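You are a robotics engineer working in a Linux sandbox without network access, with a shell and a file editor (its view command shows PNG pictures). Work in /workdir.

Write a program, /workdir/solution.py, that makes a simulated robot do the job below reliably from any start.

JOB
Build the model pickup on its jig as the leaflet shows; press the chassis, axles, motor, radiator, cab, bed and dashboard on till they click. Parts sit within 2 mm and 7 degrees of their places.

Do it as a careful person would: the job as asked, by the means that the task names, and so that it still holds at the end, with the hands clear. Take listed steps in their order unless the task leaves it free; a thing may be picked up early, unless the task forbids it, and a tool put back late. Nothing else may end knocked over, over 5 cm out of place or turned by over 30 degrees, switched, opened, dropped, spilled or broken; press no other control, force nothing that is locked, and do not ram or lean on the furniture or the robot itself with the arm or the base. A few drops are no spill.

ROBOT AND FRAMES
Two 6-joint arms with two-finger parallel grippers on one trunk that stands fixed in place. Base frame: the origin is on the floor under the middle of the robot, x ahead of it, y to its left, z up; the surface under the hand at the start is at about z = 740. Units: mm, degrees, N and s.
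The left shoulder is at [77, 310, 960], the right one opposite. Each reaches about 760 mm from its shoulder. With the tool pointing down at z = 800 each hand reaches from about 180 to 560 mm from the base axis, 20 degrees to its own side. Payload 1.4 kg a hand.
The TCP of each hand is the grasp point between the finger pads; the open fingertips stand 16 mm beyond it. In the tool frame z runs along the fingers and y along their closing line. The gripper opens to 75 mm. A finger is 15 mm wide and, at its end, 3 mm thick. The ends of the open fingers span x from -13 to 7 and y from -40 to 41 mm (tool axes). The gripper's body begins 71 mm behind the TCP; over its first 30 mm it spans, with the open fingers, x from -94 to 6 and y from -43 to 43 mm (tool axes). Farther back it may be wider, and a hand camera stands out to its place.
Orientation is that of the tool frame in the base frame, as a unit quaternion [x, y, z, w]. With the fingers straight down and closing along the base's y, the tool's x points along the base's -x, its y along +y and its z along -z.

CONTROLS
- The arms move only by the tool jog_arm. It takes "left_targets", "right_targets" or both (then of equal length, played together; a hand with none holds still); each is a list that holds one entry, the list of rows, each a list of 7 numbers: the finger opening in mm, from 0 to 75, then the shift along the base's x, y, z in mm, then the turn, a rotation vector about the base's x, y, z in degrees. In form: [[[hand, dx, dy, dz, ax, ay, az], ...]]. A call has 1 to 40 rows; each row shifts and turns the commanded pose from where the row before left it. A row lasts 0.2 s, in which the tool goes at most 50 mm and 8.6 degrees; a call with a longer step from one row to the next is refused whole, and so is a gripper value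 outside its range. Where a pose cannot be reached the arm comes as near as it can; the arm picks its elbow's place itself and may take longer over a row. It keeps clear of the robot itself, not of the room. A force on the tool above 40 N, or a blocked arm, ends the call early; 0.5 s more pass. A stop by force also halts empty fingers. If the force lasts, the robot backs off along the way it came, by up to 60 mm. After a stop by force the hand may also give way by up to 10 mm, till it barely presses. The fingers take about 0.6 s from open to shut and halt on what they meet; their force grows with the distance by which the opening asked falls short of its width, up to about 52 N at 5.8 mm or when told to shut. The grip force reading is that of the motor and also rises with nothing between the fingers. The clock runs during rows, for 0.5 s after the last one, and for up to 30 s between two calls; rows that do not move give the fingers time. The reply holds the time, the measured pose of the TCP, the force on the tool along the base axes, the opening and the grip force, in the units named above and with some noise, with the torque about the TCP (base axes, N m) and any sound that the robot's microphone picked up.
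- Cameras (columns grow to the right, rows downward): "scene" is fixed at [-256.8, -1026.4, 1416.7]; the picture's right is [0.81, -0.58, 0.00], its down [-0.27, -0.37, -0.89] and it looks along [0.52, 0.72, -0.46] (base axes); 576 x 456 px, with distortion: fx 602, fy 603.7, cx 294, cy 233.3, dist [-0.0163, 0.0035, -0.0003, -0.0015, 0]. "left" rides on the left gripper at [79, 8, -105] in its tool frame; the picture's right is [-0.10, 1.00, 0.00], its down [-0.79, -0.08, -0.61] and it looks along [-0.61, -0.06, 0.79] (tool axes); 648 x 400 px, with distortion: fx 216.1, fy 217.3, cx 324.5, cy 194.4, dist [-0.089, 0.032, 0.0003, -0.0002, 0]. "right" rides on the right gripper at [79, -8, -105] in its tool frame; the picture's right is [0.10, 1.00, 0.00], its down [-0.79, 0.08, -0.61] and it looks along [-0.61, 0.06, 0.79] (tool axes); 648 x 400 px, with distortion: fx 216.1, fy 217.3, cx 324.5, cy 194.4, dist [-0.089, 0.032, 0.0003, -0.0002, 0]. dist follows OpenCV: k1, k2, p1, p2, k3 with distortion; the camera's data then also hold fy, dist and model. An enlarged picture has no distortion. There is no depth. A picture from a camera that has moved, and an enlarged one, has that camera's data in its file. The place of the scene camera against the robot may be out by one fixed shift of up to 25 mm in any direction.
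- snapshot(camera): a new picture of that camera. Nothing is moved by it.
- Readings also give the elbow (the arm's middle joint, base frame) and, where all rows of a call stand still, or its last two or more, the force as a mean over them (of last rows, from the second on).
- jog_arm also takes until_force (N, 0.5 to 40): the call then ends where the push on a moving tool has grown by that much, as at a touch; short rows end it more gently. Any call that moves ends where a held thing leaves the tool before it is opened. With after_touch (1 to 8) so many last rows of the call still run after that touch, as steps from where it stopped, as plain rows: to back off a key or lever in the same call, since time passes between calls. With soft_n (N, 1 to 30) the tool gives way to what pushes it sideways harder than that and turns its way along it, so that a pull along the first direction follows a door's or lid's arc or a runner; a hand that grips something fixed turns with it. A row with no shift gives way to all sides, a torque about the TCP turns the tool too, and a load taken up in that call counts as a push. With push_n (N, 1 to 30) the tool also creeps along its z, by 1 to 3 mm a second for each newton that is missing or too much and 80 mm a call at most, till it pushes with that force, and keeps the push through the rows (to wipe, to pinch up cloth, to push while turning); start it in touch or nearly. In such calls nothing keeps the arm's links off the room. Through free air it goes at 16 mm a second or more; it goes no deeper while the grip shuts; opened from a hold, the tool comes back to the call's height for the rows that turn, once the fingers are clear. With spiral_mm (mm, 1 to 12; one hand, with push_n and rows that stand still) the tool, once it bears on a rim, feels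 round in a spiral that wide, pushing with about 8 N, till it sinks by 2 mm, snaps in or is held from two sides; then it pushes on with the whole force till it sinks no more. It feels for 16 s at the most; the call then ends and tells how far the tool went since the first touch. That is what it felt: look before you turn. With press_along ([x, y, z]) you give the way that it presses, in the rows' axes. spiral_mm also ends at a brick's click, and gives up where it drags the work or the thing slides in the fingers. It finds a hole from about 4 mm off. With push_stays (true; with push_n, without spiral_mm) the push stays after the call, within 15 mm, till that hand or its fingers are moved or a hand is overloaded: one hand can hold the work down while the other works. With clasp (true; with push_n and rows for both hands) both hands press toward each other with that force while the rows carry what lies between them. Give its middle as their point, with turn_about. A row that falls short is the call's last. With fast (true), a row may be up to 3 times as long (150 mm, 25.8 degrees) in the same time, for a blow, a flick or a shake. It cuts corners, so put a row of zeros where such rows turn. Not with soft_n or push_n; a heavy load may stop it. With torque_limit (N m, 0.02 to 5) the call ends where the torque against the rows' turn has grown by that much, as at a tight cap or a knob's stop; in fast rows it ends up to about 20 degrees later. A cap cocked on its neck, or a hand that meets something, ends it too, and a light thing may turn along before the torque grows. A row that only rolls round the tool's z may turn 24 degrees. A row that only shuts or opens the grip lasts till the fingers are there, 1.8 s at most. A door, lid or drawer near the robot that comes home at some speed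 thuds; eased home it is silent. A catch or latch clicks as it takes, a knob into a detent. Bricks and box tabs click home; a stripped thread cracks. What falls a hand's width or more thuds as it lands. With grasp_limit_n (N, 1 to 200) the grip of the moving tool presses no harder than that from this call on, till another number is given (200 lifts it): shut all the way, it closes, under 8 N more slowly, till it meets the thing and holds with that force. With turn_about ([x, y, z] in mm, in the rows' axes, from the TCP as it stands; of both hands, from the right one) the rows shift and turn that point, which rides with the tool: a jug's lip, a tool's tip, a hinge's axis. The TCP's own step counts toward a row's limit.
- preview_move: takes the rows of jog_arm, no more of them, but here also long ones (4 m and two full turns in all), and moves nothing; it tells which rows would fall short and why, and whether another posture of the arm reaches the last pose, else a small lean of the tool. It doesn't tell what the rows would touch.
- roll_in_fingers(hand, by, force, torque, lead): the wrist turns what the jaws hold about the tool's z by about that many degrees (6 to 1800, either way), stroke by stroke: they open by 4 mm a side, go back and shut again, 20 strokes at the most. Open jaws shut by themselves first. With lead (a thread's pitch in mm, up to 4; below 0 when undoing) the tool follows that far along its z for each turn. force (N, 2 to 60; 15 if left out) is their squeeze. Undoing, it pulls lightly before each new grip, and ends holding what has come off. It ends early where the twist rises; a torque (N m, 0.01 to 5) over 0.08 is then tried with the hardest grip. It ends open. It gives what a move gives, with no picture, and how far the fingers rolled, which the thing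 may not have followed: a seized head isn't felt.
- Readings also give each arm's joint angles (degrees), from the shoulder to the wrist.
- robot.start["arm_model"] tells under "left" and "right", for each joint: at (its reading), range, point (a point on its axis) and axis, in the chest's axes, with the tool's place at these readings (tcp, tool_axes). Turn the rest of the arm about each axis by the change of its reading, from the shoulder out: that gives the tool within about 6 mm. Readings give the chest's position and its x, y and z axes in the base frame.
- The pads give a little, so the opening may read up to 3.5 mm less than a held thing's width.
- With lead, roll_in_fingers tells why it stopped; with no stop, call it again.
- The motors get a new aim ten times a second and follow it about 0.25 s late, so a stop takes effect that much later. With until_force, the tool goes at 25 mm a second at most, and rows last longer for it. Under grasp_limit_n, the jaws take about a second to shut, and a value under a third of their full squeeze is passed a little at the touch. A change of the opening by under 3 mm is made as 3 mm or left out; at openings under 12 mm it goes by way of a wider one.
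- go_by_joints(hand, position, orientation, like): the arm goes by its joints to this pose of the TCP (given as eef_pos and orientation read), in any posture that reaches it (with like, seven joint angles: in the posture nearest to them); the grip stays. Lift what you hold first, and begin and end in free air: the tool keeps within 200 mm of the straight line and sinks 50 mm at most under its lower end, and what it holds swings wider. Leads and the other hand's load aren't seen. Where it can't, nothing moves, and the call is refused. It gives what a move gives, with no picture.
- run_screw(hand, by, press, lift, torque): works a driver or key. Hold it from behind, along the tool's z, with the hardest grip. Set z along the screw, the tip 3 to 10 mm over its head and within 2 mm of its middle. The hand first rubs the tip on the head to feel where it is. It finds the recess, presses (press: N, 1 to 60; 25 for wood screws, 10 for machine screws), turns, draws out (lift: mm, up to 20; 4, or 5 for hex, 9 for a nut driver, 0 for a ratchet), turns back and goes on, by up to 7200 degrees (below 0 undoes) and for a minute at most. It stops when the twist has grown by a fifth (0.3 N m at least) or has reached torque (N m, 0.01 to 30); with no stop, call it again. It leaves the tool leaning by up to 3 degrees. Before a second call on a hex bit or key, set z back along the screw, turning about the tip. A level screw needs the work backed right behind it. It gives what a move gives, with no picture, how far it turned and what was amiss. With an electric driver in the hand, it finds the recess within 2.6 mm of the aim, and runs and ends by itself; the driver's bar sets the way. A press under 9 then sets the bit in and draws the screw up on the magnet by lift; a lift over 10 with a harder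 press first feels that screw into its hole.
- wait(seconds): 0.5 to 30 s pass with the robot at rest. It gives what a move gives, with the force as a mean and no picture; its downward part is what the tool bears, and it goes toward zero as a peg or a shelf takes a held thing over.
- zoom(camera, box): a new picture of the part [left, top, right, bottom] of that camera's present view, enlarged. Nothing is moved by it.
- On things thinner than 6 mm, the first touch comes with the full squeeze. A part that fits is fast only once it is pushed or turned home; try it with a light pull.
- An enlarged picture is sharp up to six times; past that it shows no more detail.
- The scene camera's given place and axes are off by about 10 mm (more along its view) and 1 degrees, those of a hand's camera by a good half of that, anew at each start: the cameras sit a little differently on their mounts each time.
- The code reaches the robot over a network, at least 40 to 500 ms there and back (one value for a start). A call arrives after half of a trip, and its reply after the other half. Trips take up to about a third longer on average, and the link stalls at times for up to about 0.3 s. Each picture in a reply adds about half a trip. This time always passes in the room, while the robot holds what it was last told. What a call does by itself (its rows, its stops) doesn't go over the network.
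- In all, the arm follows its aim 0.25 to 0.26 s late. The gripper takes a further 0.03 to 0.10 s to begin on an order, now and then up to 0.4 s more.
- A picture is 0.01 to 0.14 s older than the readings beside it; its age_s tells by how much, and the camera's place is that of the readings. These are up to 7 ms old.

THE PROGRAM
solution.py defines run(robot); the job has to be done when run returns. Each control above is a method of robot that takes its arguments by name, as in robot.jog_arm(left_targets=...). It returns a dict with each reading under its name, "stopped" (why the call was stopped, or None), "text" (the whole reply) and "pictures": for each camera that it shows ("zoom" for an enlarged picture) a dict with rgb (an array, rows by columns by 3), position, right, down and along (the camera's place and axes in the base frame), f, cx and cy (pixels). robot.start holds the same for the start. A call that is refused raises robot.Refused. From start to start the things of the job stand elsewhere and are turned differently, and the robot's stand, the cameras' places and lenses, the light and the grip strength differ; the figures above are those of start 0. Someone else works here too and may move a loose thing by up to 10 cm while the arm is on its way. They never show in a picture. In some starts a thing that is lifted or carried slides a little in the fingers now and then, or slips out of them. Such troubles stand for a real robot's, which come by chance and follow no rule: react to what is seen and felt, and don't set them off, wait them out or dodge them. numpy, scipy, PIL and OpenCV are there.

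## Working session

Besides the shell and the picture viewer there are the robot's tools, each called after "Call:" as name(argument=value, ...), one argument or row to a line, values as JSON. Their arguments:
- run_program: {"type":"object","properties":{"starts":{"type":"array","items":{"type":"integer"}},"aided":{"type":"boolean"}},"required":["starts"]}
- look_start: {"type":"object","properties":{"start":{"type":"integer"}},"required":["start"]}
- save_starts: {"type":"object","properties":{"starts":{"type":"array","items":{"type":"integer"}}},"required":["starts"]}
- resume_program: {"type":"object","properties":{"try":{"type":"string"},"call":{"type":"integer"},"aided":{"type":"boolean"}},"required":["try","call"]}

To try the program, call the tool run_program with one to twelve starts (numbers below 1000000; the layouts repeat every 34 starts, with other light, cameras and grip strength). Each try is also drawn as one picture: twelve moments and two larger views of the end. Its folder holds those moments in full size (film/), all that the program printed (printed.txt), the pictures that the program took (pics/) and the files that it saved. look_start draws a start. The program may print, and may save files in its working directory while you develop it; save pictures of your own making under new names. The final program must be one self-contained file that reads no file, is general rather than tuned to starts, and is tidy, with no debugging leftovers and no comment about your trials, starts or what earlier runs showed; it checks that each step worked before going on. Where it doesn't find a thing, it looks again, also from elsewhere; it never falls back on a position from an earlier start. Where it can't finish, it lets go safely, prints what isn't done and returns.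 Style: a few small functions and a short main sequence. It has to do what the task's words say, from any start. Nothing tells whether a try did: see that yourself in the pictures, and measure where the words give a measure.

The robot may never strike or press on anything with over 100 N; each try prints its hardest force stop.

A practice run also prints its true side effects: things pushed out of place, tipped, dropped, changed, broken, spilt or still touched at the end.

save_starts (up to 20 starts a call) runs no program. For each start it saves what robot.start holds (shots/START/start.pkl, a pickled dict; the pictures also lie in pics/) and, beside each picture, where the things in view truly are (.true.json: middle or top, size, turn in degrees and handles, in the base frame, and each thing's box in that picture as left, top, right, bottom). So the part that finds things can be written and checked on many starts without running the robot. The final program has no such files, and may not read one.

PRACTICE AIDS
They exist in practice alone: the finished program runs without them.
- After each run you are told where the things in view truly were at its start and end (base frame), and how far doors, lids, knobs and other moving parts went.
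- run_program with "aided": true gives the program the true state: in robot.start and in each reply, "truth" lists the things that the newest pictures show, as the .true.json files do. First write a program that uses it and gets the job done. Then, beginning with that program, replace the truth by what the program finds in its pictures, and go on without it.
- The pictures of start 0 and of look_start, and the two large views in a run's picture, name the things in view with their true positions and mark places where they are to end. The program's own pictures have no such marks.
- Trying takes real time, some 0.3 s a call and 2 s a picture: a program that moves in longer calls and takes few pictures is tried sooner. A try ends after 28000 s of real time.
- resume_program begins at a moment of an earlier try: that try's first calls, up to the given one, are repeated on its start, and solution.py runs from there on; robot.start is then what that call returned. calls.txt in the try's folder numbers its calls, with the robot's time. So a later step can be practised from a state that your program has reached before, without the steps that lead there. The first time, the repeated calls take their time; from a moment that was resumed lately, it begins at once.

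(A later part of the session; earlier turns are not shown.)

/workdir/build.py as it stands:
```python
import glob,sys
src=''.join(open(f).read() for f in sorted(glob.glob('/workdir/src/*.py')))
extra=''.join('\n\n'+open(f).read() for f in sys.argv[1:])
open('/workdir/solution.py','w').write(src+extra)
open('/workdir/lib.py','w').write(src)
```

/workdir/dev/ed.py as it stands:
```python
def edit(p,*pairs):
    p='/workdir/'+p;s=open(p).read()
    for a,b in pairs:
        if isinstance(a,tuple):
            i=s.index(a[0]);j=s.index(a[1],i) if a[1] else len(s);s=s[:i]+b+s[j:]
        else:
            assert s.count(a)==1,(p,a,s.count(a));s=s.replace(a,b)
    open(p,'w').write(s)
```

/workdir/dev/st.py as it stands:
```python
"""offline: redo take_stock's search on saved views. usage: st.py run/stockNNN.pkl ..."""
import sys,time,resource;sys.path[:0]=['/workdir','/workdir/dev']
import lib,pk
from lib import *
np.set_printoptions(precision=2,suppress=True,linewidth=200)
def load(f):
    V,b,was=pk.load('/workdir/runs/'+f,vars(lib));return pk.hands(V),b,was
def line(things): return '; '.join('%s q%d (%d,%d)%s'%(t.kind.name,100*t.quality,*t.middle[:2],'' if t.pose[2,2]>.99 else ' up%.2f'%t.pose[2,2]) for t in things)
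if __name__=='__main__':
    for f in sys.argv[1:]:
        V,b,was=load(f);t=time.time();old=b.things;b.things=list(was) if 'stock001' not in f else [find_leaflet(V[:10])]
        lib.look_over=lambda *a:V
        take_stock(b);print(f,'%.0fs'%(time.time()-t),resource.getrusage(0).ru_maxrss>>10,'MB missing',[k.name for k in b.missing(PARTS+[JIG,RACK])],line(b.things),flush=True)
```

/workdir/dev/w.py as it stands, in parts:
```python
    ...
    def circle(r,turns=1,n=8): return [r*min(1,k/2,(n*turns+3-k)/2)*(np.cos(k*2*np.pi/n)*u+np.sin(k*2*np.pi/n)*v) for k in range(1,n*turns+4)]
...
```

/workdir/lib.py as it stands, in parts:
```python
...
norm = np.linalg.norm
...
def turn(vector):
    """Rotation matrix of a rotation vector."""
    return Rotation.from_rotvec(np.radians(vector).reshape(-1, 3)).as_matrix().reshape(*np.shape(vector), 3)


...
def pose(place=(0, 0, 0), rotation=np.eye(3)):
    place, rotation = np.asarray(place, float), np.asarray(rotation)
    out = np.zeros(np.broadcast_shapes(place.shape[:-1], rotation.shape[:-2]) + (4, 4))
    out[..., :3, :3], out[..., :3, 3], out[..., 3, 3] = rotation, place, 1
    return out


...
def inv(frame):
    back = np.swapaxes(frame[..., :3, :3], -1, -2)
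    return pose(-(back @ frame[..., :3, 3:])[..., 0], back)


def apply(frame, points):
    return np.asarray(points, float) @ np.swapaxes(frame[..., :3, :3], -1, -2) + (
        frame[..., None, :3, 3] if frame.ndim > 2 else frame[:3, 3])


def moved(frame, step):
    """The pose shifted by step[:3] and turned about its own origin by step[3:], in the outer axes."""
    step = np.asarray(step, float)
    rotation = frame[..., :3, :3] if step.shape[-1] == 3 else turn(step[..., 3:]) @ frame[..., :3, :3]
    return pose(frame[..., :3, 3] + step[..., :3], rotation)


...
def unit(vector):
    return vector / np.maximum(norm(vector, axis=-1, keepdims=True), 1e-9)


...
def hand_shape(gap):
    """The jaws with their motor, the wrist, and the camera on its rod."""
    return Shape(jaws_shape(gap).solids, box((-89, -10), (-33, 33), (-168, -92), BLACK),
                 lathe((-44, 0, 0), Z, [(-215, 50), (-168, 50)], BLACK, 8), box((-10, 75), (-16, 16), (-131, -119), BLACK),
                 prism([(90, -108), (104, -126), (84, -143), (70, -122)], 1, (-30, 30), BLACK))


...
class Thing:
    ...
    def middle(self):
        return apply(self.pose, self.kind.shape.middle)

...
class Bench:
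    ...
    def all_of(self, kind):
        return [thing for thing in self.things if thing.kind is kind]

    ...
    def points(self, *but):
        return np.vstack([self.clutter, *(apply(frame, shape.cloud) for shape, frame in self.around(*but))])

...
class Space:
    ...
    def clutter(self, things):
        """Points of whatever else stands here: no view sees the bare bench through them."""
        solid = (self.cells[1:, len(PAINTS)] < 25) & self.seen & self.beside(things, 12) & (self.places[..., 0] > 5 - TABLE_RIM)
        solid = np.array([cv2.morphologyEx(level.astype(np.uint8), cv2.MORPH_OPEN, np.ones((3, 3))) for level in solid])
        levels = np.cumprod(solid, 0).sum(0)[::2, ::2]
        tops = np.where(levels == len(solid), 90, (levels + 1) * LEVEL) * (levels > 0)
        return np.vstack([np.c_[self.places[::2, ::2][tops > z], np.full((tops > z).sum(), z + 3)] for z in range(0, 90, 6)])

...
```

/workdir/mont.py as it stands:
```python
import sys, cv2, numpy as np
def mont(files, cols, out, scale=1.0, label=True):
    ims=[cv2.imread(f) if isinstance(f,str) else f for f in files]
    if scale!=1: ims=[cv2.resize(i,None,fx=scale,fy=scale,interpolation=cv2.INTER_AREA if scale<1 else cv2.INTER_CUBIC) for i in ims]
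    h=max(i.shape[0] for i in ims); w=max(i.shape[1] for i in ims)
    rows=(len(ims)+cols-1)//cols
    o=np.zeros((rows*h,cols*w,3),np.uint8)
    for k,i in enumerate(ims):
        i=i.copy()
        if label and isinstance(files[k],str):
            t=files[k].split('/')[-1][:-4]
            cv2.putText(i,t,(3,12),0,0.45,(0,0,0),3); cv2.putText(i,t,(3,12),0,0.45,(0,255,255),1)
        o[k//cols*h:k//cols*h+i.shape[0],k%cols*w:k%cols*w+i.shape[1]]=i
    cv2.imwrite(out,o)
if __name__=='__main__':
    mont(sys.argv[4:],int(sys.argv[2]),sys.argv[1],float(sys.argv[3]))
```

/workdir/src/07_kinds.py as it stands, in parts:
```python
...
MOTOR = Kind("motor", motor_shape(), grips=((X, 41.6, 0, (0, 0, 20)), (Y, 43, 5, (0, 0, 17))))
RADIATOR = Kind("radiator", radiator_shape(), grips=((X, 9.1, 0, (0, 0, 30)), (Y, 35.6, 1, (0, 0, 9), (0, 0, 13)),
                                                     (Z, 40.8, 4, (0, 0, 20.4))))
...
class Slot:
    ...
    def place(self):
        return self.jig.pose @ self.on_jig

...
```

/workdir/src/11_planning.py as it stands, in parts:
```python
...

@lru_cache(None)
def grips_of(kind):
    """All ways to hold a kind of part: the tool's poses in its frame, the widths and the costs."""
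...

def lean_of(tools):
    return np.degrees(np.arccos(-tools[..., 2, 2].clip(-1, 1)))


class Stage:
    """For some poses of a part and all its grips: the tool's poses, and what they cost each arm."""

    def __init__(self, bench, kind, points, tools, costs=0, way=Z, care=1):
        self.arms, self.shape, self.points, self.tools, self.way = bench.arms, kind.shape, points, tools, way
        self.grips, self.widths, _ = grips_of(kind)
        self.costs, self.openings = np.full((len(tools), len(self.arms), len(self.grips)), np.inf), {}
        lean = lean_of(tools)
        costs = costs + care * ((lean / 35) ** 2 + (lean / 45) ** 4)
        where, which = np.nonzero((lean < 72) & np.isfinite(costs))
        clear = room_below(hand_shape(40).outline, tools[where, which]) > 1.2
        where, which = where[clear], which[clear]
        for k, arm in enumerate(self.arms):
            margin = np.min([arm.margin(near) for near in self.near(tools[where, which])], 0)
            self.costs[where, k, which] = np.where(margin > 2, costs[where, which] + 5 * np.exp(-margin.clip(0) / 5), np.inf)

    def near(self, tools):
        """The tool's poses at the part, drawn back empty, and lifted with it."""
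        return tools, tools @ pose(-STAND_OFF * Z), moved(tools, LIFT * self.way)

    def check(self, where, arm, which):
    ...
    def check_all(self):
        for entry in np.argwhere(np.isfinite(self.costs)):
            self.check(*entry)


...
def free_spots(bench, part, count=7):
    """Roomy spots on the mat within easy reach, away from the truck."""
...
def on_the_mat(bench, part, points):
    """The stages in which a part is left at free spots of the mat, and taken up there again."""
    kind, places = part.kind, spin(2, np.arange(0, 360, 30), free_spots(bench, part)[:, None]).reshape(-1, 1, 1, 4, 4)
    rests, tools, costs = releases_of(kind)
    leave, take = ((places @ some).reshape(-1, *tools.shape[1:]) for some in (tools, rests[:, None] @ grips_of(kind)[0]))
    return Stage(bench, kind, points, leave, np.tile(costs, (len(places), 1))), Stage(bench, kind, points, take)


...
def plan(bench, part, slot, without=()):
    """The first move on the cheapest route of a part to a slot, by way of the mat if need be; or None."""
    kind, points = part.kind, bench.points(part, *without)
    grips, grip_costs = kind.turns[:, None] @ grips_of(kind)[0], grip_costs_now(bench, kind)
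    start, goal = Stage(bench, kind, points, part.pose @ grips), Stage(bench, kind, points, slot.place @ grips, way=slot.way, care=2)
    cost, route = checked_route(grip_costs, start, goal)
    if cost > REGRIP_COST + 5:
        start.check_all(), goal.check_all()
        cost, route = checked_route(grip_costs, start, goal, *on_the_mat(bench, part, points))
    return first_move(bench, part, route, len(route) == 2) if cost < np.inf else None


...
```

```bash
cd /workdir; sed -n '/STEP 11/,/fit 93/p' runs/042_start36/log.txt | sed -n '/picked 901/,$p' | cut -c1-200 | head -34; grep -B3 -A4 "creep enter 1 .*False" runs/042_start42/log.txt | cut -c1-200;  grep -A4 "creep enter 1 .*False" runs/042_start41/log.txt | cut -c1-200
```

```text
    picked 901 gap 4.9 held [-3.5 -0.5  2.2 -1.   4.  -0.2]
    fit 89 see_load q0.68 [-0.3  0.  -0.  -0.1 -1.   0. ] 
    fit 90 see_truck q0.77 [-0.2  0.1  0.  -0.  -0.  -0.1] at slot [-0.2  0. ] 
    creep enter 1 [-2.1 -2.8 -7.1] False
      902 travel rows 24 dt 5.9 aim [ 30.6  51.9  55.3  42.8 101.7  33.8] lead [ 0.13 -0.66  1.93 -1.2   0.17  0.23] off [2.5 0.4 3.2] F [ 0.8 -0.2  2. ]
      906 enter rows 2 dt 1.7 aim [ 30.7  52.   56.2  41.9 101.8  33.9] lead [ 0.17 -0.62  1.47 -0.93  0.18  0.45] off [ 2.  -0.5  1.2] F [1.  0.7 0.2]
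      907 creep rows 3 dt 1.3 aim [ 30.8  51.5  58.3  40.2 102.   34.4] lead [ 0.31 -0.73  0.23 -0.3   0.21  0.48] off [ 0.  -3.2 -6.1] F [3.4 2.  0.5]
    creep enter 6 [1.3 1.  1. ] True
      906 enter rows 2 dt 1.7 aim [ 30.7  52.   56.2  41.9 101.8  33.9] lead [ 0.17 -0.62  1.47 -0.93  0.18  0.45] off [ 2.  -0.5  1.2] F [1.  0.7 0.2]
      907 creep rows 3 dt 1.3 aim [ 30.8  51.5  58.3  40.2 102.   34.4] lead [ 0.31 -0.73  0.23 -0.3   0.21  0.48] off [ 0.  -3.2 -6.1] F [3.4 2.  0.5]
      909 creep rows 4 dt 1.6 aim [ 31.   51.8  59.6  37.8 102.   34.4] lead [ 0.37 -0.25  0.19 -0.25  0.22  0.4 ] off [ 1.  -3.2 -1.7] F [2.1 0.8 0.6]
      910 creep rows 6 dt 1.8 aim [ 31.   52.1  59.6  37.8 102.   34.3] lead [ 0.26  0.03  0.05 -0.03  0.27  0.3 ] off [ 1.  -1.7  0.4] F [1.2 0.6 0.8]
      911 creep rows 6 dt 1.8 aim [ 30.9  52.4  59.5  38.  102.1  34.2] lead [ 0.26  0.37  0.09 -0.08  0.34  0.15] off [ 1.4 -1.1  3.9] F [ 0.3  0.6 -0.6]
      912 creep rows 6 dt 1.8 aim [ 30.8  52.7  59.5  38.  102.1  34.1] lead [ 0.19  0.65 -0.85  0.41  0.08  0.19] off [-0.1 -2.2  1.8] F [-7.4 -5.3 -0.8]
      913 creep rows 6 dt 1.8 aim [ 30.7  53.   58.9  38.3 101.9  34.1] lead [ 0.13  0.57 -0.48  0.31 -0.05  0.18] off [ 0.8 -1.4  3.1] F [0.2 0.7 0.3]
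      914 creep rows 6 dt 1.8 aim [ 30.7  53.   58.9  38.4 101.8  34.1] lead [-0.09  0.5  -0.32  0.49 -0.21  0.15] off [1.1 0.8 3.7] F [7.7 4.6 0.7]
    push enter 919 F0:5.0/2(1.2,0.2) F7:4.1/8(-0.4,0.5) F7:4.1/9(-0.0,0.4) F7:3.7/10(-0.4,1.1)
    fit 91 see_load q0.70 [-0.2 -0.1 -0.1 -0.2 -0.4  0. ] 
    fit 92 see_truck q0.75 [-0.2  0.   0.   0.  -0.  -0. ] at slot [-0.2  0. ] 
    creep enter 1 [1.5 0.9 6.8] False
      920 enter rows 5 dt 1.6 aim [ 30.7  51.7  55.5  42.7 101.8  33.9] lead [ 0.48 -0.09 -1.22  0.61  0.32  0.27] off [-0.7 -5.  -7.2] F [-8.8 -6.2 -2.3]
      926 enter rows 2 dt 1.7 aim [ 30.5  52.2  55.5  42.6 101.3  33.9] lead [ 0.18  0.33 -0.98  0.28 -0.22  0.2 ] off [-1.1 -3.6 -2.2] F [-1.3 -0.5 -0.6]
      927 creep rows 3 dt 1.3 aim [ 30.7  52.7  55.2  42.1 101.1  34.1] lead [ 0.26  0.55  0.04 -0.45  0.04  0.25] off [ 0.5 -2.8  4.8] F [-3.4 -2.9 -0.1]
    creep enter 1 [2.  0.7 9.7] False
      926 enter rows 2 dt 1.7 aim [ 30.5  52.2  55.5  42.6 101.3  33.9] lead [ 0.18  0.33 -0.98  0.28 -0.22  0.2 ] off [-1.1 -3.6 -2.2] F [-1.3 -0.5 -0.6]
      927 creep rows 3 dt 1.3 aim [ 30.7  52.7  55.2  42.1 101.1  34.1] lead [ 0.26  0.55  0.04 -0.45  0.04  0.25] off [ 0.5 -2.8  4.8] F [-3.4 -2.9 -0.1]
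      929 creep rows 6 dt 2.0 aim [ 30.8  53.6  58.5  38.4 101.4  34.2] lead [ 0.34  1.19  0.88 -1.18  0.15  0.22] off [ 2.6 -2.  14.7] F [5.7 3.6 5.1]
    push enter 932 F0:16.3/9(3.1,1.0) F7:14.9/13(2.8,0.3)
    fit 93 see_load q0.69 [ 0.  -0.1 -0.2 -0.2 -0.9 -0. ] 
    picked 664 gap 40.9 held [ 0.6  0.3 -0.4  0.1 -0.2 -0. ]
    fit 55 see_load q0.64 [ 0.   0.  -0.1 -0.   0.1 -0.1] 
    fit 56 see_truck q0.78 [ 0.3 -0.1  0.   0.  -0.  -0.1] at slot [ 0.5 -0.1] 
    creep enter 1 [-3.   1.7 -8.5] False
      665 travel rows 14 dt 3.8 aim [28.5 60.1 42.3 67.5 94.2 27.4] lead [ 0.38 -0.62  1.76 -0.9   0.42  0.64] off [3.1 1.3 2.6] F [-2.5  1.7  0. ]
      669 enter rows 2 dt 2.4 aim [28.5 60.2 43.  66.6 94.2 27.3] lead [ 0.35 -1.1   2.46 -1.36  0.33  0.51] off [3.1 1.1 1.6] F [0.1 0.2 1. ]
      670 creep rows 3 dt 1.4 aim [28.8 59.1 46.4 64.4 94.5 27.8] lead [ 0.27 -1.39  1.07 -0.6   0.17  0.83] off [ 0.3  2.6 -6.9] F [ 4.2 -3.  -0.7]
    creep enter 3 [ 0.  -0.5  2. ] True
    creep enter 1 [ 2.7 -1.4  6.8] False
      854 creep rows 6 dt 1.9 aim [27.8 63.  36.2 62.4 99.2 26.9] lead [-0.04 -1.48  1.48 -0.92 -0.04 -0.03] off [-0.9  0.1 -6.7] F [ 4.2 -2.3 -0.5]
      855 creep rows 7 dt 2.2 aim [27.8 63.  35.7 62.7 99.3 26.9] lead [-0.06 -0.85  0.47 -0.33 -0.04 -0.05] off [-1.2  0.  -5.7] F [ 8.3 -4.9  0.2]
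      857 creep rows 5 dt 2.1 aim [28.  63.1 38.8 59.5 99.3 26.9] lead [ 0.08 -0.94  2.08 -1.11  0.02 -0.04] off [ 2.  -0.3  1.2] F [-1.3  1.2  1.1]
    push enter 862 F0:2.7/-1(0.8,-0.2) F7:0.6/5(-0.5,0.3) F10:0.6/11(-0.7,0.3) F15:-0.7/13*(-1.3,0.4)
```

```bash
cd /workdir; python mont.py /tmp/a.png 3 0.62 runs/042_start51/o/09[1-5]_*.jpg runs/042_start36/o/10[01]_*.jpg; ls runs/042_start51/o/09[1-5]_*.jpg | wc -l
```

```text
7
```

View /tmp/a.png

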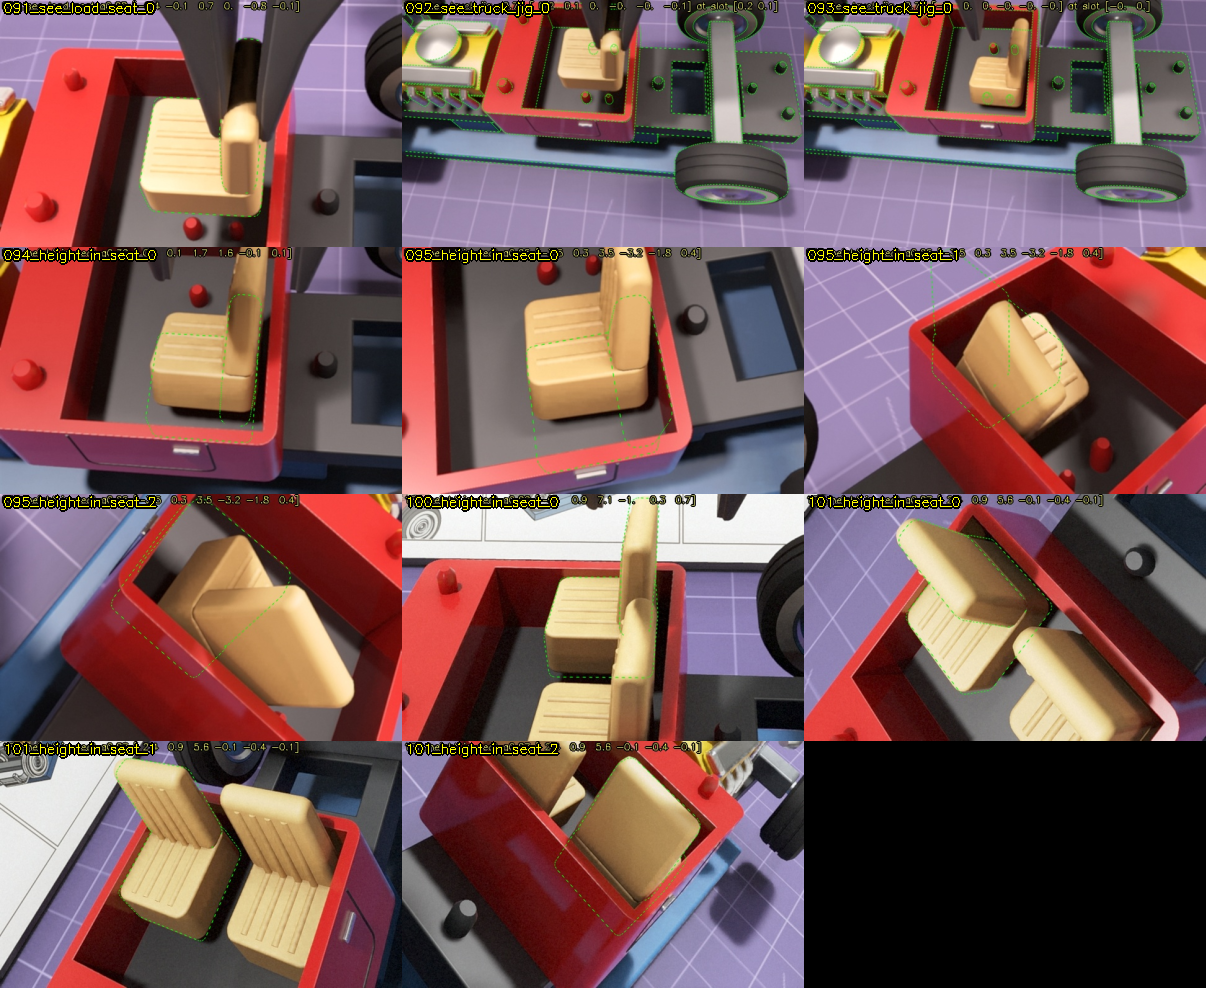

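```bash
cd /workdir; sed -n '/STEP 8/,/MISHAP 759/p' runs/042_start42/log.txt | grep -v "^      [0-9]" | cut -c1-200 | head -24; echo; sed -n '/STEP 1 /,/MISHAP 329/p' runs/042_start41/log.txt | grep -v "^      [0-9]" | cut -c1-260 | sed -n '2,40p' | grep -E "plan|push|!!|MISH|truck"
```

```text
STEP 8 radiator call 682 clock 908 real 598
  inspect 57 radiator True q0.73 [ 29.2 171.3   6.9] up0.03 [ 0.5  0.3  0.4  0.6 -0.3  0.3] 2 views 8s 
  plan radiator left w35.6 o[14, 14] -62/38>-120/38 regrip [ 59.9 149.8] m20,48 4.0s
    fit 58 pick q0.71 [ 0.2 -0.2  0.3 -1.2 -0.3 -0. ] 
    creep pick 2 [-0.1 -0.2 -0. ] True
    fit 59 see_load q0.70 [ 0.2 -0.1  0.2 -0.7 -0.1  0.2] 
    picked 714 gap 35.3 held [ 0.8  0.2 -0.5  0.  -0.5 -0.3]
    fit 60 see_load q0.54 [ 0.4  0.4 -3.1 -3.3  1.9 -0.4] 
    creep set_down 1 [-0.3  0.3  1.1] True
  inspect 61 radiator True q0.68 [ 70.6 104.2   6.7] up-0.05 [  2.2 -30.8   7.6  94.6 -11.4  36.3] 2 views 20s 
  plan radiator NONE 2.9s
  plan radiator NONE 2.8s
  plan radiator NONE 2.8s
  MISHAP 759 the fingers find no way to take it ['make_room']

  plan axle left w11.8 o[14, 5] -5/20>0/20 last m41,22 1.3s
    fit 10 see_truck q0.74 [ 0.3  0.1  0.   0.  -0.   0.1] at slot [0.1 0.1] 
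    push enter 245 F0:4.2/-1(-1.0,0.2) F7:1.7/6(-1.9,0.4) F10:1.5/11(-2.2,0.4) F15:0.5/15*(-2.7,0.7)
  plan axle left w11.8 o[14, 5] 13/50>0/50 last m63,8 4.4s
    fit 15 see_truck q0.77 [-0.2  0.1 -0.   0.   0.   0.4] at slot [0.4 0.1] 
  !! 291 jog_arm new heard: snap | stopped in row 7 (left hand): the arm was blocked; the commanded pose is now the measured one
    push enter 292 F0:4.2/1(-0.1,0.2) F7:-1.0/7(-1.6,0.1) F10:-1.9/11(-1.8,0.4) F15:2.8/2*(1.1,1.3)
  plan wheel left w46.0 o[14, 14] 0/10>0/10 last m42,19 0.6s
    fit 20 see_truck q0.35 [-0.3 -1.2 -0.  -0.  -0.   0.5] at slot [-1.1 -1.6] 
  MISHAP 329 the jig has moved ['carry', 'mount', 'see_truck']
```

```bash
cd /workdir; ls runs/042_start41/o/*inspect_windshield*.jpg | head -3; ls runs/042_start42/o/*radiator*.jpg | head -12; python mont.py /tmp/a.png 3 0.6 $(ls runs/042_start41/o/*inspect_windshield*.jpg | head -2) $(ls runs/042_start42/o/*radiator*.jpg | head -7)
```

```text
runs/042_start41/o/122_inspect_windshield_0.jpg
runs/042_start41/o/122_inspect_windshield_1.jpg
runs/042_start41/o/123_inspect_windshield_0.jpg
runs/042_start42/o/057_inspect_radiator_0.jpg
runs/042_start42/o/057_inspect_radiator_1.jpg
runs/042_start42/o/058_pick_radiator_0.jpg
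runs/042_start42/o/059_see_load_radiator_0.jpg
runs/042_start42/o/060_see_load_radiator_0.jpg
runs/042_start42/o/061_inspect_radiator_0.jpg
runs/042_start42/o/061_inspect_radiator_1.jpg
runs/042_start42/o/062_inspect_radiator_0.jpg
runs/042_start42/o/062_inspect_radiator_1.jpg
runs/042_start42/o/063_inspect_radiator_0.jpg
runs/042_start42/o/063_inspect_radiator_1.jpg
runs/042_start42/o/064_inspect_radiator_0.jpg
```

View /tmp/a.png

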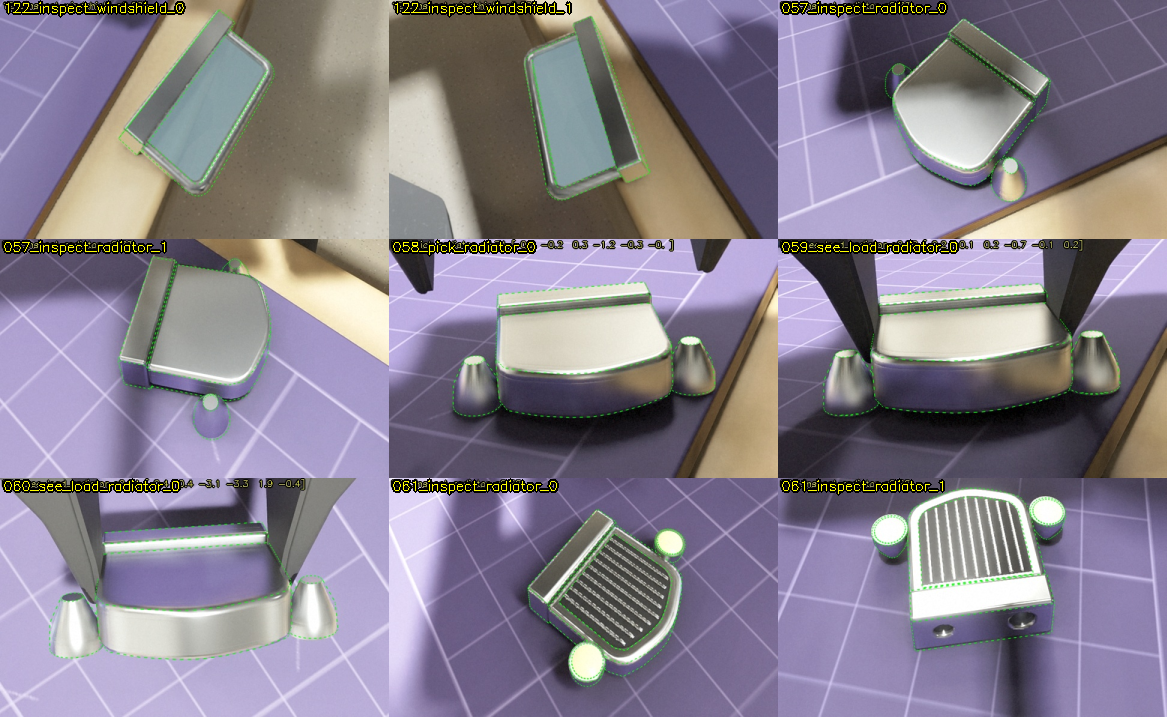

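```bash
cd /workdir; export OMP_NUM_THREADS=1 OPENBLAS_NUM_THREADS=1; python - <<'E'
import sys;sys.path.insert(0,'dev')
from ed import edit
edit('src/11_planning.py',(('@lru_cache(None)\ndef releases_of','class Stage'),'''def lean_of(tools):
    return np.degrees(np.arccos(-tools[..., 2, 2].clip(-1, 1)))


def lean_cost(tools):
    return (lean_of(tools) / 35) ** 2 + (lean_of(tools) / 45) ** 4


@lru_cache(None)
def releases_of(kind):
    """The steady rests of a kind of part; for each of them and each grip, the tool's pose in which to let it go,
    and the cost. A hand that would lean far lets it go tipped or just above the mat, so that it falls into its rest."""
    rests, steadiness = map(np.array, zip(*[rest for k, rest in enumerate(kind.rests) if k == 0 or rest[1] > 13]))
    grips, steadiness = grips_of(kind)[0], steadiness[:, None]
    tools, tilt = rests[:, None] @ grips, np.linspace(0, np.minimum(0.65 * steadiness, 28), 4)
    tools = pose(rotation=turn(tilt[..., None] * unit(np.cross(Z, tools[..., :3, 2])))) @ tools
    part, hand = (apply(frames, shape.outline)[..., 2].min(-1) for frames, shape in ((tools @ inv(grips), kind.shape), (tools, hand_shape(40))))
    fall = np.maximum(part - hand + 1.5, 0)
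    costs = np.where(fall < 7, (60 * fall + 4 * tilt) / steadiness + 20 * tools[..., 2, 1] ** 2, np.inf)
    best = (costs + lean_cost(tools)).argmin(0), *np.indices(costs.shape[1:])
    return rests, moved(tools, (fall - part)[..., None] * Z)[best], costs[best]


'''),
('''        lean = lean_of(tools)
        costs = costs + care * ((lean / 35) ** 2 + (lean / 45) ** 4)
        where, which = np.nonzero((lean < 72) & np.isfinite(costs))''','''        costs = costs + care * lean_cost(tools)
        where, which = np.nonzero((lean_of(tools) < 72) & np.isfinite(costs))'''),
('way=slot.way, care=2)','way=slot.way, care=2 + slot.clicks)'))
edit('src/07_kinds.py',('(Y, 35.6, 1, (0, 0, 9), (0, 0, 13)),','(Y, 35.6, 1, (0, 0, 9), (0, 0, 13), (3, 0, 8)),'))
E
python build.py; cat > dev/why.py <<'E'
"""why no plan: why.py RUN/sNNNN kind"""
import sys;sys.path[:0]=['/workdir','/workdir/dev']
from st import *
b,slots,*_=pk.load('runs/%s.pkl'%sys.argv[1],vars(lib));b.slots=slots
s=[s for s in slots if s.kind.name==sys.argv[2] and not s.part][0];k=s.kind;p=min([t for t in b.all_of(k) if t.loose],key=lambda t:norm(t.middle-s.place[:3,3]))
print('part',p.middle,'up',p.pose[2,:3],'z-axis',p.pose[:3,2],'base',b.arms[0].calibration.base[:3,3],'clutter',len(b.clutter),'spots',free_spots(b,p)[:,:2].tolist())
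pts=b.points(p);G=grips_of(k);grips=k.turns[:,None]@G[0]
st=Stage(b,k,pts,p.pose@grips);f0=np.isfinite(st.costs).any((0,1));st.check_all();f1=np.isfinite(st.costs).any((0,1))
go=Stage(b,k,pts,s.place@grips,way=s.way);go.check_all();fg=np.isfinite(go.costs).any((0,1))
lv,tk=on_the_mat(b,p,pts);R=len(releases_of(k)[0]);fl=np.isfinite(lv.costs).any(1).reshape(-1,R,len(f0)).any(0)
def d(m): return sorted({'w%d:%d%s'%(G[1][i],np.degrees(np.arctan2(-G[0][i,0,2] if G[1][i]>25 else -G[0][i,1,2],-G[0][i,2,2])),'c' if G[0][i,2,0]>0 else 'b') for i in np.flatnonzero(m)})
print('start reach',d(f0));print('start free',d(f1));print('goal',d(fg))
for r in range(R): print('leave',releases_of(k)[0][r][2,:3],d(fl[r]&f1))
old=lib.checked_route;L={}
def cr(*a): L['r']=old(*a);return L['r']
lib.checked_route=cr
def d(T): return '%d'%round(np.degrees(np.arctan2(-T[2,0],-T[2,2])))+('s%d'%np.degrees(np.arcsin(T[2,1])) if abs(T[2,1])>.15 else '')
m=plan(b,p,s);c,R=L['r'];print('NONE' if m is None else '%d '%c+','.join('w%d %s>%s'%(x[0].widths[x[3]],d(x[0].tools[x[1],x[3]]),d(y[0].tools[y[1],y[3]])) for x,y in zip(R[::2],R[1::2])))
E
python dev/why.py 042_start41/s1288 windshield | cut -c1-700 > /tmp/a.txt & python dev/why.py 042_start42/s0759 radiator | cut -c1-700; wait; cat /tmp/a.txt
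```

```text
part [ 70.63 104.16   6.69] up [ 1.   -0.   -0.05] z-axis [ 0.29 -0.96 -0.05] base [-274.63  -12.12 -751.03] clutter 9747 spots [[75.0, 30.0], [60.0, 150.0], [210.0, -225.0], [75.0, -75.0], [150.0, 210.0], [255.0, 210.0], [120.0, -165.0]]
start reach ['w35:110b', 'w35:120b', 'w35:130b', 'w35:140b', 'w35:49c', 'w35:59c', 'w35:70c', 'w35:80b', 'w35:80c', 'w35:89b', 'w35:99b', 'w40:90b', 'w40:90c']
start free ['w35:110b', 'w35:120b', 'w35:130b', 'w35:140b', 'w35:49c', 'w35:59c', 'w35:70c', 'w35:80b', 'w35:80c', 'w35:89b', 'w35:99b', 'w40:90b', 'w40:90c']
goal ['w9:20b', 'w9:29b', 'w9:40b', 'w9:50b', 'w9:60b', 'w9:9b']
leave [0. 0. 1.] ['w35:49c']
leave [ 1.    0.   -0.07] ['w35:110b', 'w35:120b', 'w35:130b', 'w35:140b', 'w35:49c', 'w35:59c', 'w35:70c', 'w35:80b', 'w35:80c', 'w35:89b', 'w35:99b', 'w40:90b', 'w40:90c']
leave [-1.    0.    0.02] []
29 w35 43>-38,w9 10>10
part [ -29.28 -141.35   -2.88] up [ 0.93 -0.02 -0.37] z-axis [-0.91  0.17 -0.37] base [-317.6    39.85 -751.23] clutter 4607 spots [[30.0, -45.0], [30.0, -150.0], [75.0, 195.0], [120.0, -195.0], [225.0, -240.0], [90.0, 45.0], [60.0, 330.0]]
start reach ['w52:-100c', 'w52:-110c', 'w52:-120c', 'w52:-130c', 'w52:-140c', 'w52:110c', 'w52:120c', 'w52:130c', 'w52:140c', 'w52:99c', 'w53:-100c', 'w53:-110c', 'w53:-120c', 'w53:-130c', 'w53:-140c', 'w53:-60c', 'w53:-70c', 'w53:-80c', 'w53:-90c', 'w53:110c', 'w53:120c', 'w53:130c', 'w53:140c', 'w53:59c', 'w53:70c', 'w53:80c', 'w53:89c', 'w53:99c']
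start free ['w52:-100c', 'w52:-110c', 'w52:-120c', 'w52:-130c', 'w52:-140c', 'w52:110c', 'w52:120c', 'w52:130c', 'w52:140c', 'w52:99c', 'w53:-100c', 'w53:-110c', 'w53:-120c', 'w53:-130c', 'w53:-140c', 'w53:110c', 'w53:120c', 'w53:130c', 'w53:140c', 'w53:99c']
goal ['w11:-30b', 'w11:-40b', 'w11:-49b', 'w11:29b', 'w11:40b', 'w11:50b', 'w52:-29c', 'w52:-40c', 'w52:-50b', 'w52:-60b', 'w52:-70b', 'w52:30c', 'w52:40c', 'w52:49b', 'w52:59b', 'w52:70b', 'w53:-29c', 'w53:-40c', 'w53:-50b', 'w53:30c', 'w53:40c', 'w53:49b']
leave [0. 0. 1.] []
leave [ 0.98  0.   -0.19] ['w52:110c', 'w52:120c', 'w52:130c', 'w52:140c', 'w52:99c', 'w53:110c', 'w53:120c', 'w53:130c', 'w53:140c', 'w53:99c']
44 w53 2>-9,w53 -41>36,w53 -30>-30
```

```bash
cd /workdir; export OMP_NUM_THREADS=1 OPENBLAS_NUM_THREADS=1; cat > dev/map.py <<'E'
"""map of things and clutter: map.py RUN/sNNNN ..."""
import sys;sys.path[:0]=['/workdir','/workdir/dev']
from st import *
from mont import mont
ims=[]
for f in sys.argv[1:]:
    b,slots,*_=pk.load('runs/%s.pkl'%f,vars(lib));im=np.full((500,920,3),255,np.uint8)
    px=lambda P:np.c_[450-P[:,1],440-P[:,0]].astype(np.int32)
    cv2.polylines(im,[px(np.array([(0,-360),(0,360),(540,360),(540,-360)]))],True,(200,150,200))
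    for p,z in zip(px(b.clutter),b.clutter[:,2]): cv2.circle(im,tuple(p.tolist()),2,(200-2*z,200-2*z,255),-1)
    for t in b.things:
        cv2.polylines(im,[px(t.footprint)],True,(0,120,0));cv2.putText(im,t.kind.name[:5]+'%d'%(100*t.quality),tuple(px(t.middle[None])[0].tolist()),0,.5,(0,0,0))
    cv2.putText(im,f,(5,20),0,.7,(0,0,0));ims.append(im)
mont(ims,2,'/tmp/a.png',0.65)
E
python dev/map.py $(for s in 35 36 41 42 44 51; do ls runs/042_start$s/s0*.pkl | head -1 | sed 's/runs.//;s/.pkl//'; done)
```

```text
Traceback (most recent call last):
  File "/workdir/dev/map.py", line 10, in <module>
    for p,z in zip(px(b.clutter),b.clutter[:,2]): cv2.circle(im,tuple(p.tolist()),2,(200-2*z,200-2*z,255),-1)
                                                  ~~~~~~~~~~^^^^^^^^^^^^^^^^^^^^^^^^^^^^^^^^^^^^^^^^^^^^^^^^^
cv2.error: OpenCV(4.12.0) :-1: error: (-5:Bad argument) in function 'circle'
> Overload resolution failed:
>  - Scalar value for argument 'color' is not numeric
>  - Scalar value for argument 'color' is not numeric
```

View /tmp/a.png

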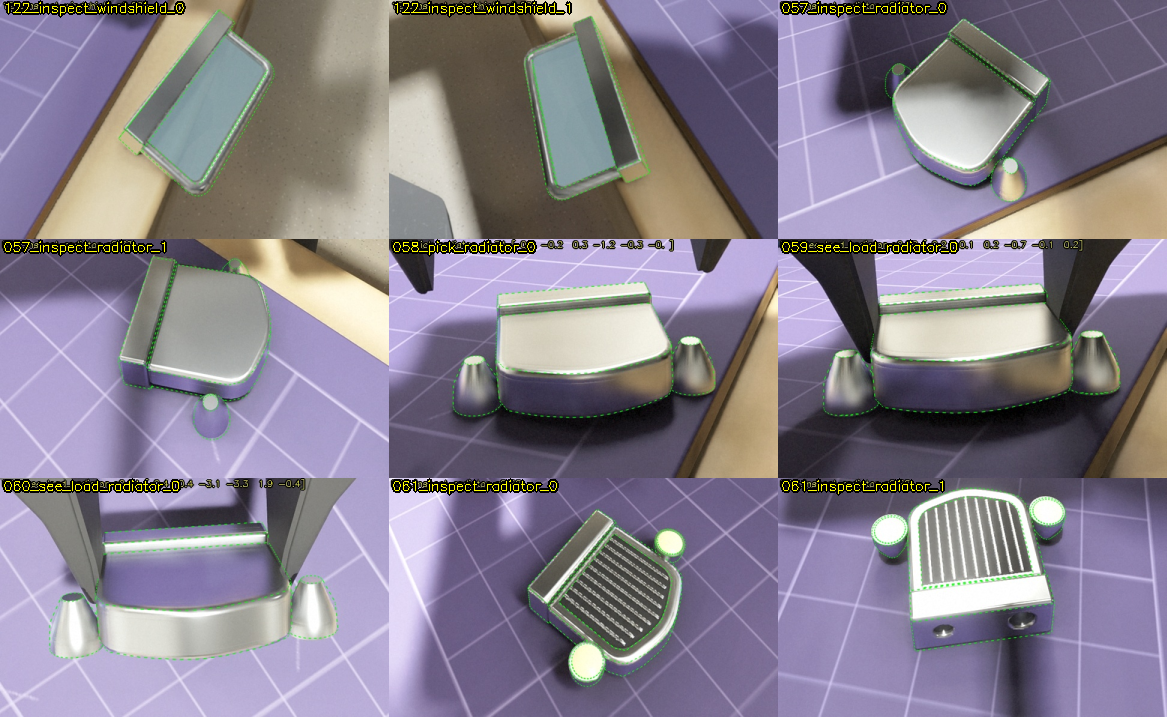

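```bash
cd /workdir; export OMP_NUM_THREADS=1 OPENBLAS_NUM_THREADS=1; sed -i 's/b.clutter\[:,2\]):/b.clutter[:,2].tolist()):/' dev/map.py; python dev/map.py $(for s in 35 36 41 42 44 51; do ls runs/042_start$s/s0*.pkl | head -1 | sed 's/runs.//;s/.pkl//'; done) && echo ok
```

```text
ok
```

View /tmp/a.png

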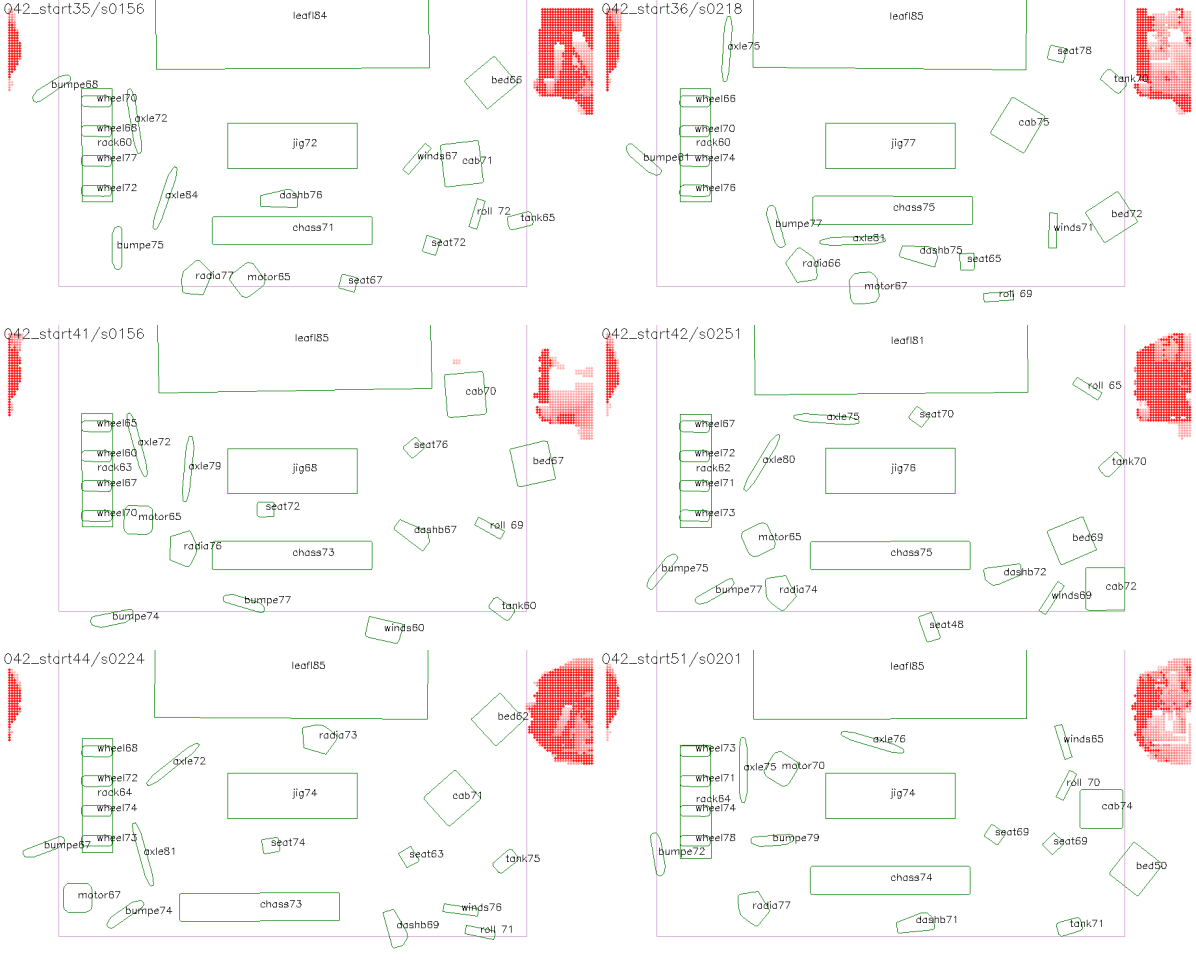

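```bash
cd /workdir; sed -n 52,136p src/03_shapes.py; sed -n '/^class View/,/^def [a-z]/p' src/02_views.py; grep -n "TABLE_RIM\|MAT_THICK" src/02_views.py | head -3
```

```text
class Shape:
    """A rigid thing: points on its edges and on its skin, in its own frame."""

    def __init__(self, *groups):
        self.solids = [solid for group in groups for solid in group]
        self.corners = np.vstack([solid.corners for solid in self.solids])
        self.middles = np.array([solid.middle for solid in self.solids])
        self.halves = np.array([solid.half for solid in self.solids])
        self.middle = (self.corners.min(0) + self.corners.max(0)) / 2
        self.radius = norm(self.corners - self.middle, axis=1).max()

    def depth(self, points, reach, solids=None):
        """How far points lie outside of it (or of some of its pieces), up to the reach."""
        depth = np.full(len(points), float(reach))
        for solid in self.solids if solids is None else solids:
            near = np.flatnonzero((abs(points - solid.middle) < solid.half + reach).all(1))
            depth[near] = np.minimum(depth[near], solid.depth(points[near]))
        return depth

    @cached_property
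    def edges(self):
        """Edge points on the outside: place (3), length, direction (3), two normals (6), and whether it is a crease."""
        found = []
        for solid in self.solids:
            edges = solid.edges(1.5 if self.radius < 60 else 2.5)
            place, along, first, second = edges[:, :3], edges[:, 4:7], edges[:, 7:10], edges[:, 10:13]
            shown, seam = np.zeros((2, len(edges)), bool)
            alike = [other for other in self.solids if other is not solid and other.colour == solid.colour]
            for normal, onward in ((first, np.cross(along, first)), (second, np.cross(second, along))):
                bare = self.depth(place + 0.03 * normal - 0.1 * onward, 1) > 0
                beyond = place + 0.3 * onward
                seam |= bare & (self.depth(beyond - 0.2 * normal, 1, alike) < 0) & (self.depth(beyond + 0.2 * normal, 1) > 0)
                shown |= bare
            found.append(np.c_[edges, (first * second).sum(1) < 0.75][shown & ~seam])
        return np.vstack(found)

    @cached_property
    def skin(self):
        """Points on the outside: place (3), normal (3), the area each stands for, and its colour."""
        rng, spacing = np.random.default_rng(0), 2.0 if self.radius < 60 else 3.0
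        points = np.vstack([np.c_[skin, np.tile((spacing ** 2, solid.colour), (len(skin), 1))]
                            for solid in self.solids for skin in [solid.skin(spacing, rng)]])
        return points[self.depth(points[:, :3] + 0.03 * points[:, 3:6], 1) > 0]

    @cached_property
    def cloud(self):
        """Points on the outside for checks of room; large things get fewer of them."""
        return self.skin[::8, :3] if self.radius > 200 else np.r_[self.skin[:, :3], self.edges[self.edges[:, 13] > 0, :3]]

    @cached_property
    def outline(self):
        """The corners of its convex hull."""
        return self.corners[ConvexHull(self.corners).vertices]

    def hides(self, points, eye):
        """Which points it hides from an eye, all in its own frame."""
        rays = eye - points
        ways, hidden = unit(rays), np.zeros(len(points), bool)
        ahead = ways @ self.middles.T - (ways * points).sum(1)[:, None]
        apart = (self.middles ** 2).sum(1) - 2 * points @ self.middles.T + (points ** 2).sum(1)[:, None]
        near = apart - np.maximum(ahead, 0) ** 2 < (self.halves ** 2).sum(1)
        for k in np.flatnonzero(near.any(0)):
            tried = np.flatnonzero(near[:, k] & ~hidden)
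            hidden[tried] = self.solids[k].blocks(points[tried], rays[tried])
        return hidden

    def seen_edges(self, eye, every=1):
        """The creases and outlines that show from an eye in its own frame."""
        edges = self.edges[::every]
        rays = eye - edges[:, :3]
        first, second = (rays * edges[:, 7:10]).sum(1) > 0, (rays * edges[:, 10:13]).sum(1) > 0
        edges = edges[np.where(edges[:, 13] > 0, first | second, first != second)]
        return edges[~self.hides(edges[:, :3] + 0.03 * (edges[:, 7:10] + edges[:, 10:13]), eye)]

    def seen_paint(self, eye, up, every):
        """The skin that shows its paint to an eye. Chrome that faces sideways mirrors the bench instead."""
        skin = self.skin[::every]
        ways, normals = unit(eye - skin[:, :3]), skin[:, 3:6]
        facing = (ways * normals).sum(1)
        skin = skin[(facing > 0) & ((skin[:, 7] != CHROME) | (2 * facing * (normals @ up) - ways @ up > 0.1))]
        return skin[~self.hides(skin[:, :3], eye)]


BLACK, WHITE, CHROME, GREY, RED, YELLOW, TAN, WOOD, BLUE, GLASS = range(10)

class View:
    """A picture with its lens and the camera's pose in the world."""

    def __init__(self, picture, camera):
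        self.rgb, self.camera = picture["rgb"], camera
        self.focal = np.array([picture["f"], picture.get("fy", picture["f"])])
        self.centre = np.array([picture["cx"], picture["cy"]])
        self.dist = np.array(picture.get("dist", np.zeros(5)), float)
        self.size = np.array(self.rgb.shape[1::-1])
        self.sure, self.hand, self.mat = False, [], None

    @property
    def lens(self):
        return np.array([[self.focal[0], 0, self.centre[0]], [0, self.focal[1], self.centre[1]], [0, 0, 1]])

    def straightened(self):
        """The view without the lens's distortion, with a mask of what the hand leaves to be seen."""
        view = View({"rgb": cv2.undistort(self.rgb, self.lens, self.dist), "f": self.focal[0], "fy": self.focal[1],
                     "cx": self.centre[0], "cy": self.centre[1]}, self.camera)
        view.mat, view.shown = self.mat, np.ones(self.rgb.shape[:2], np.uint8)
        for shape, frame in self.hand:
            for solid in shape.solids:
                corners = apply(frame, solid.corners)
                if (apply(inv(self.camera), corners)[:, 2] > 5).all():
                    cv2.fillConvexPoly(view.shown, cv2.convexHull(view.pixels(corners).astype(np.int32)), 0)
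        return view

    def pixels(self, points):
        """Where world points lie in the picture."""
        local = (points - self.camera[:3, 3]) @ self.camera[:3, :3]
        flat = local[..., :2] / np.maximum(local[..., 2:], 1e-3)
        if self.dist.any():
            k1, k2, p1, p2, k3 = self.dist
            x, y = flat[..., 0], flat[..., 1]
            r = np.minimum(x * x + y * y, 6)
            flat = flat * (1 + r * (k1 + r * (k2 + r * k3)))[..., None] + np.stack(
                [2 * p1 * x * y + p2 * (r + 2 * x * x), p1 * (r + 2 * y * y) + 2 * p2 * x * y], -1)
        return flat * self.focal + self.centre

    def rays(self, pixels):
        """Directions of pixels in the camera's axes."""
        flat = cv2.undistortPointsIter(np.array(pixels, float).reshape(-1, 1, 2), self.lens, self.dist, None, None,
                                       (cv2.TERM_CRITERIA_COUNT, 12, 0))[:, 0]
        return np.c_[flat, np.ones(len(flat))]

    def inside(self, pixels, border=1):
        return ((pixels >= border) & (pixels <= self.size - 1 - border)).all(-1)


def sample(image, pixels):
5:MAT_DEPTH, MAT_HALF_WIDTH, MAT_THICKNESS, MAT_HEIGHT, GRID, TABLE_RIM = 540, 360, 6, 746, 20, 28
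```

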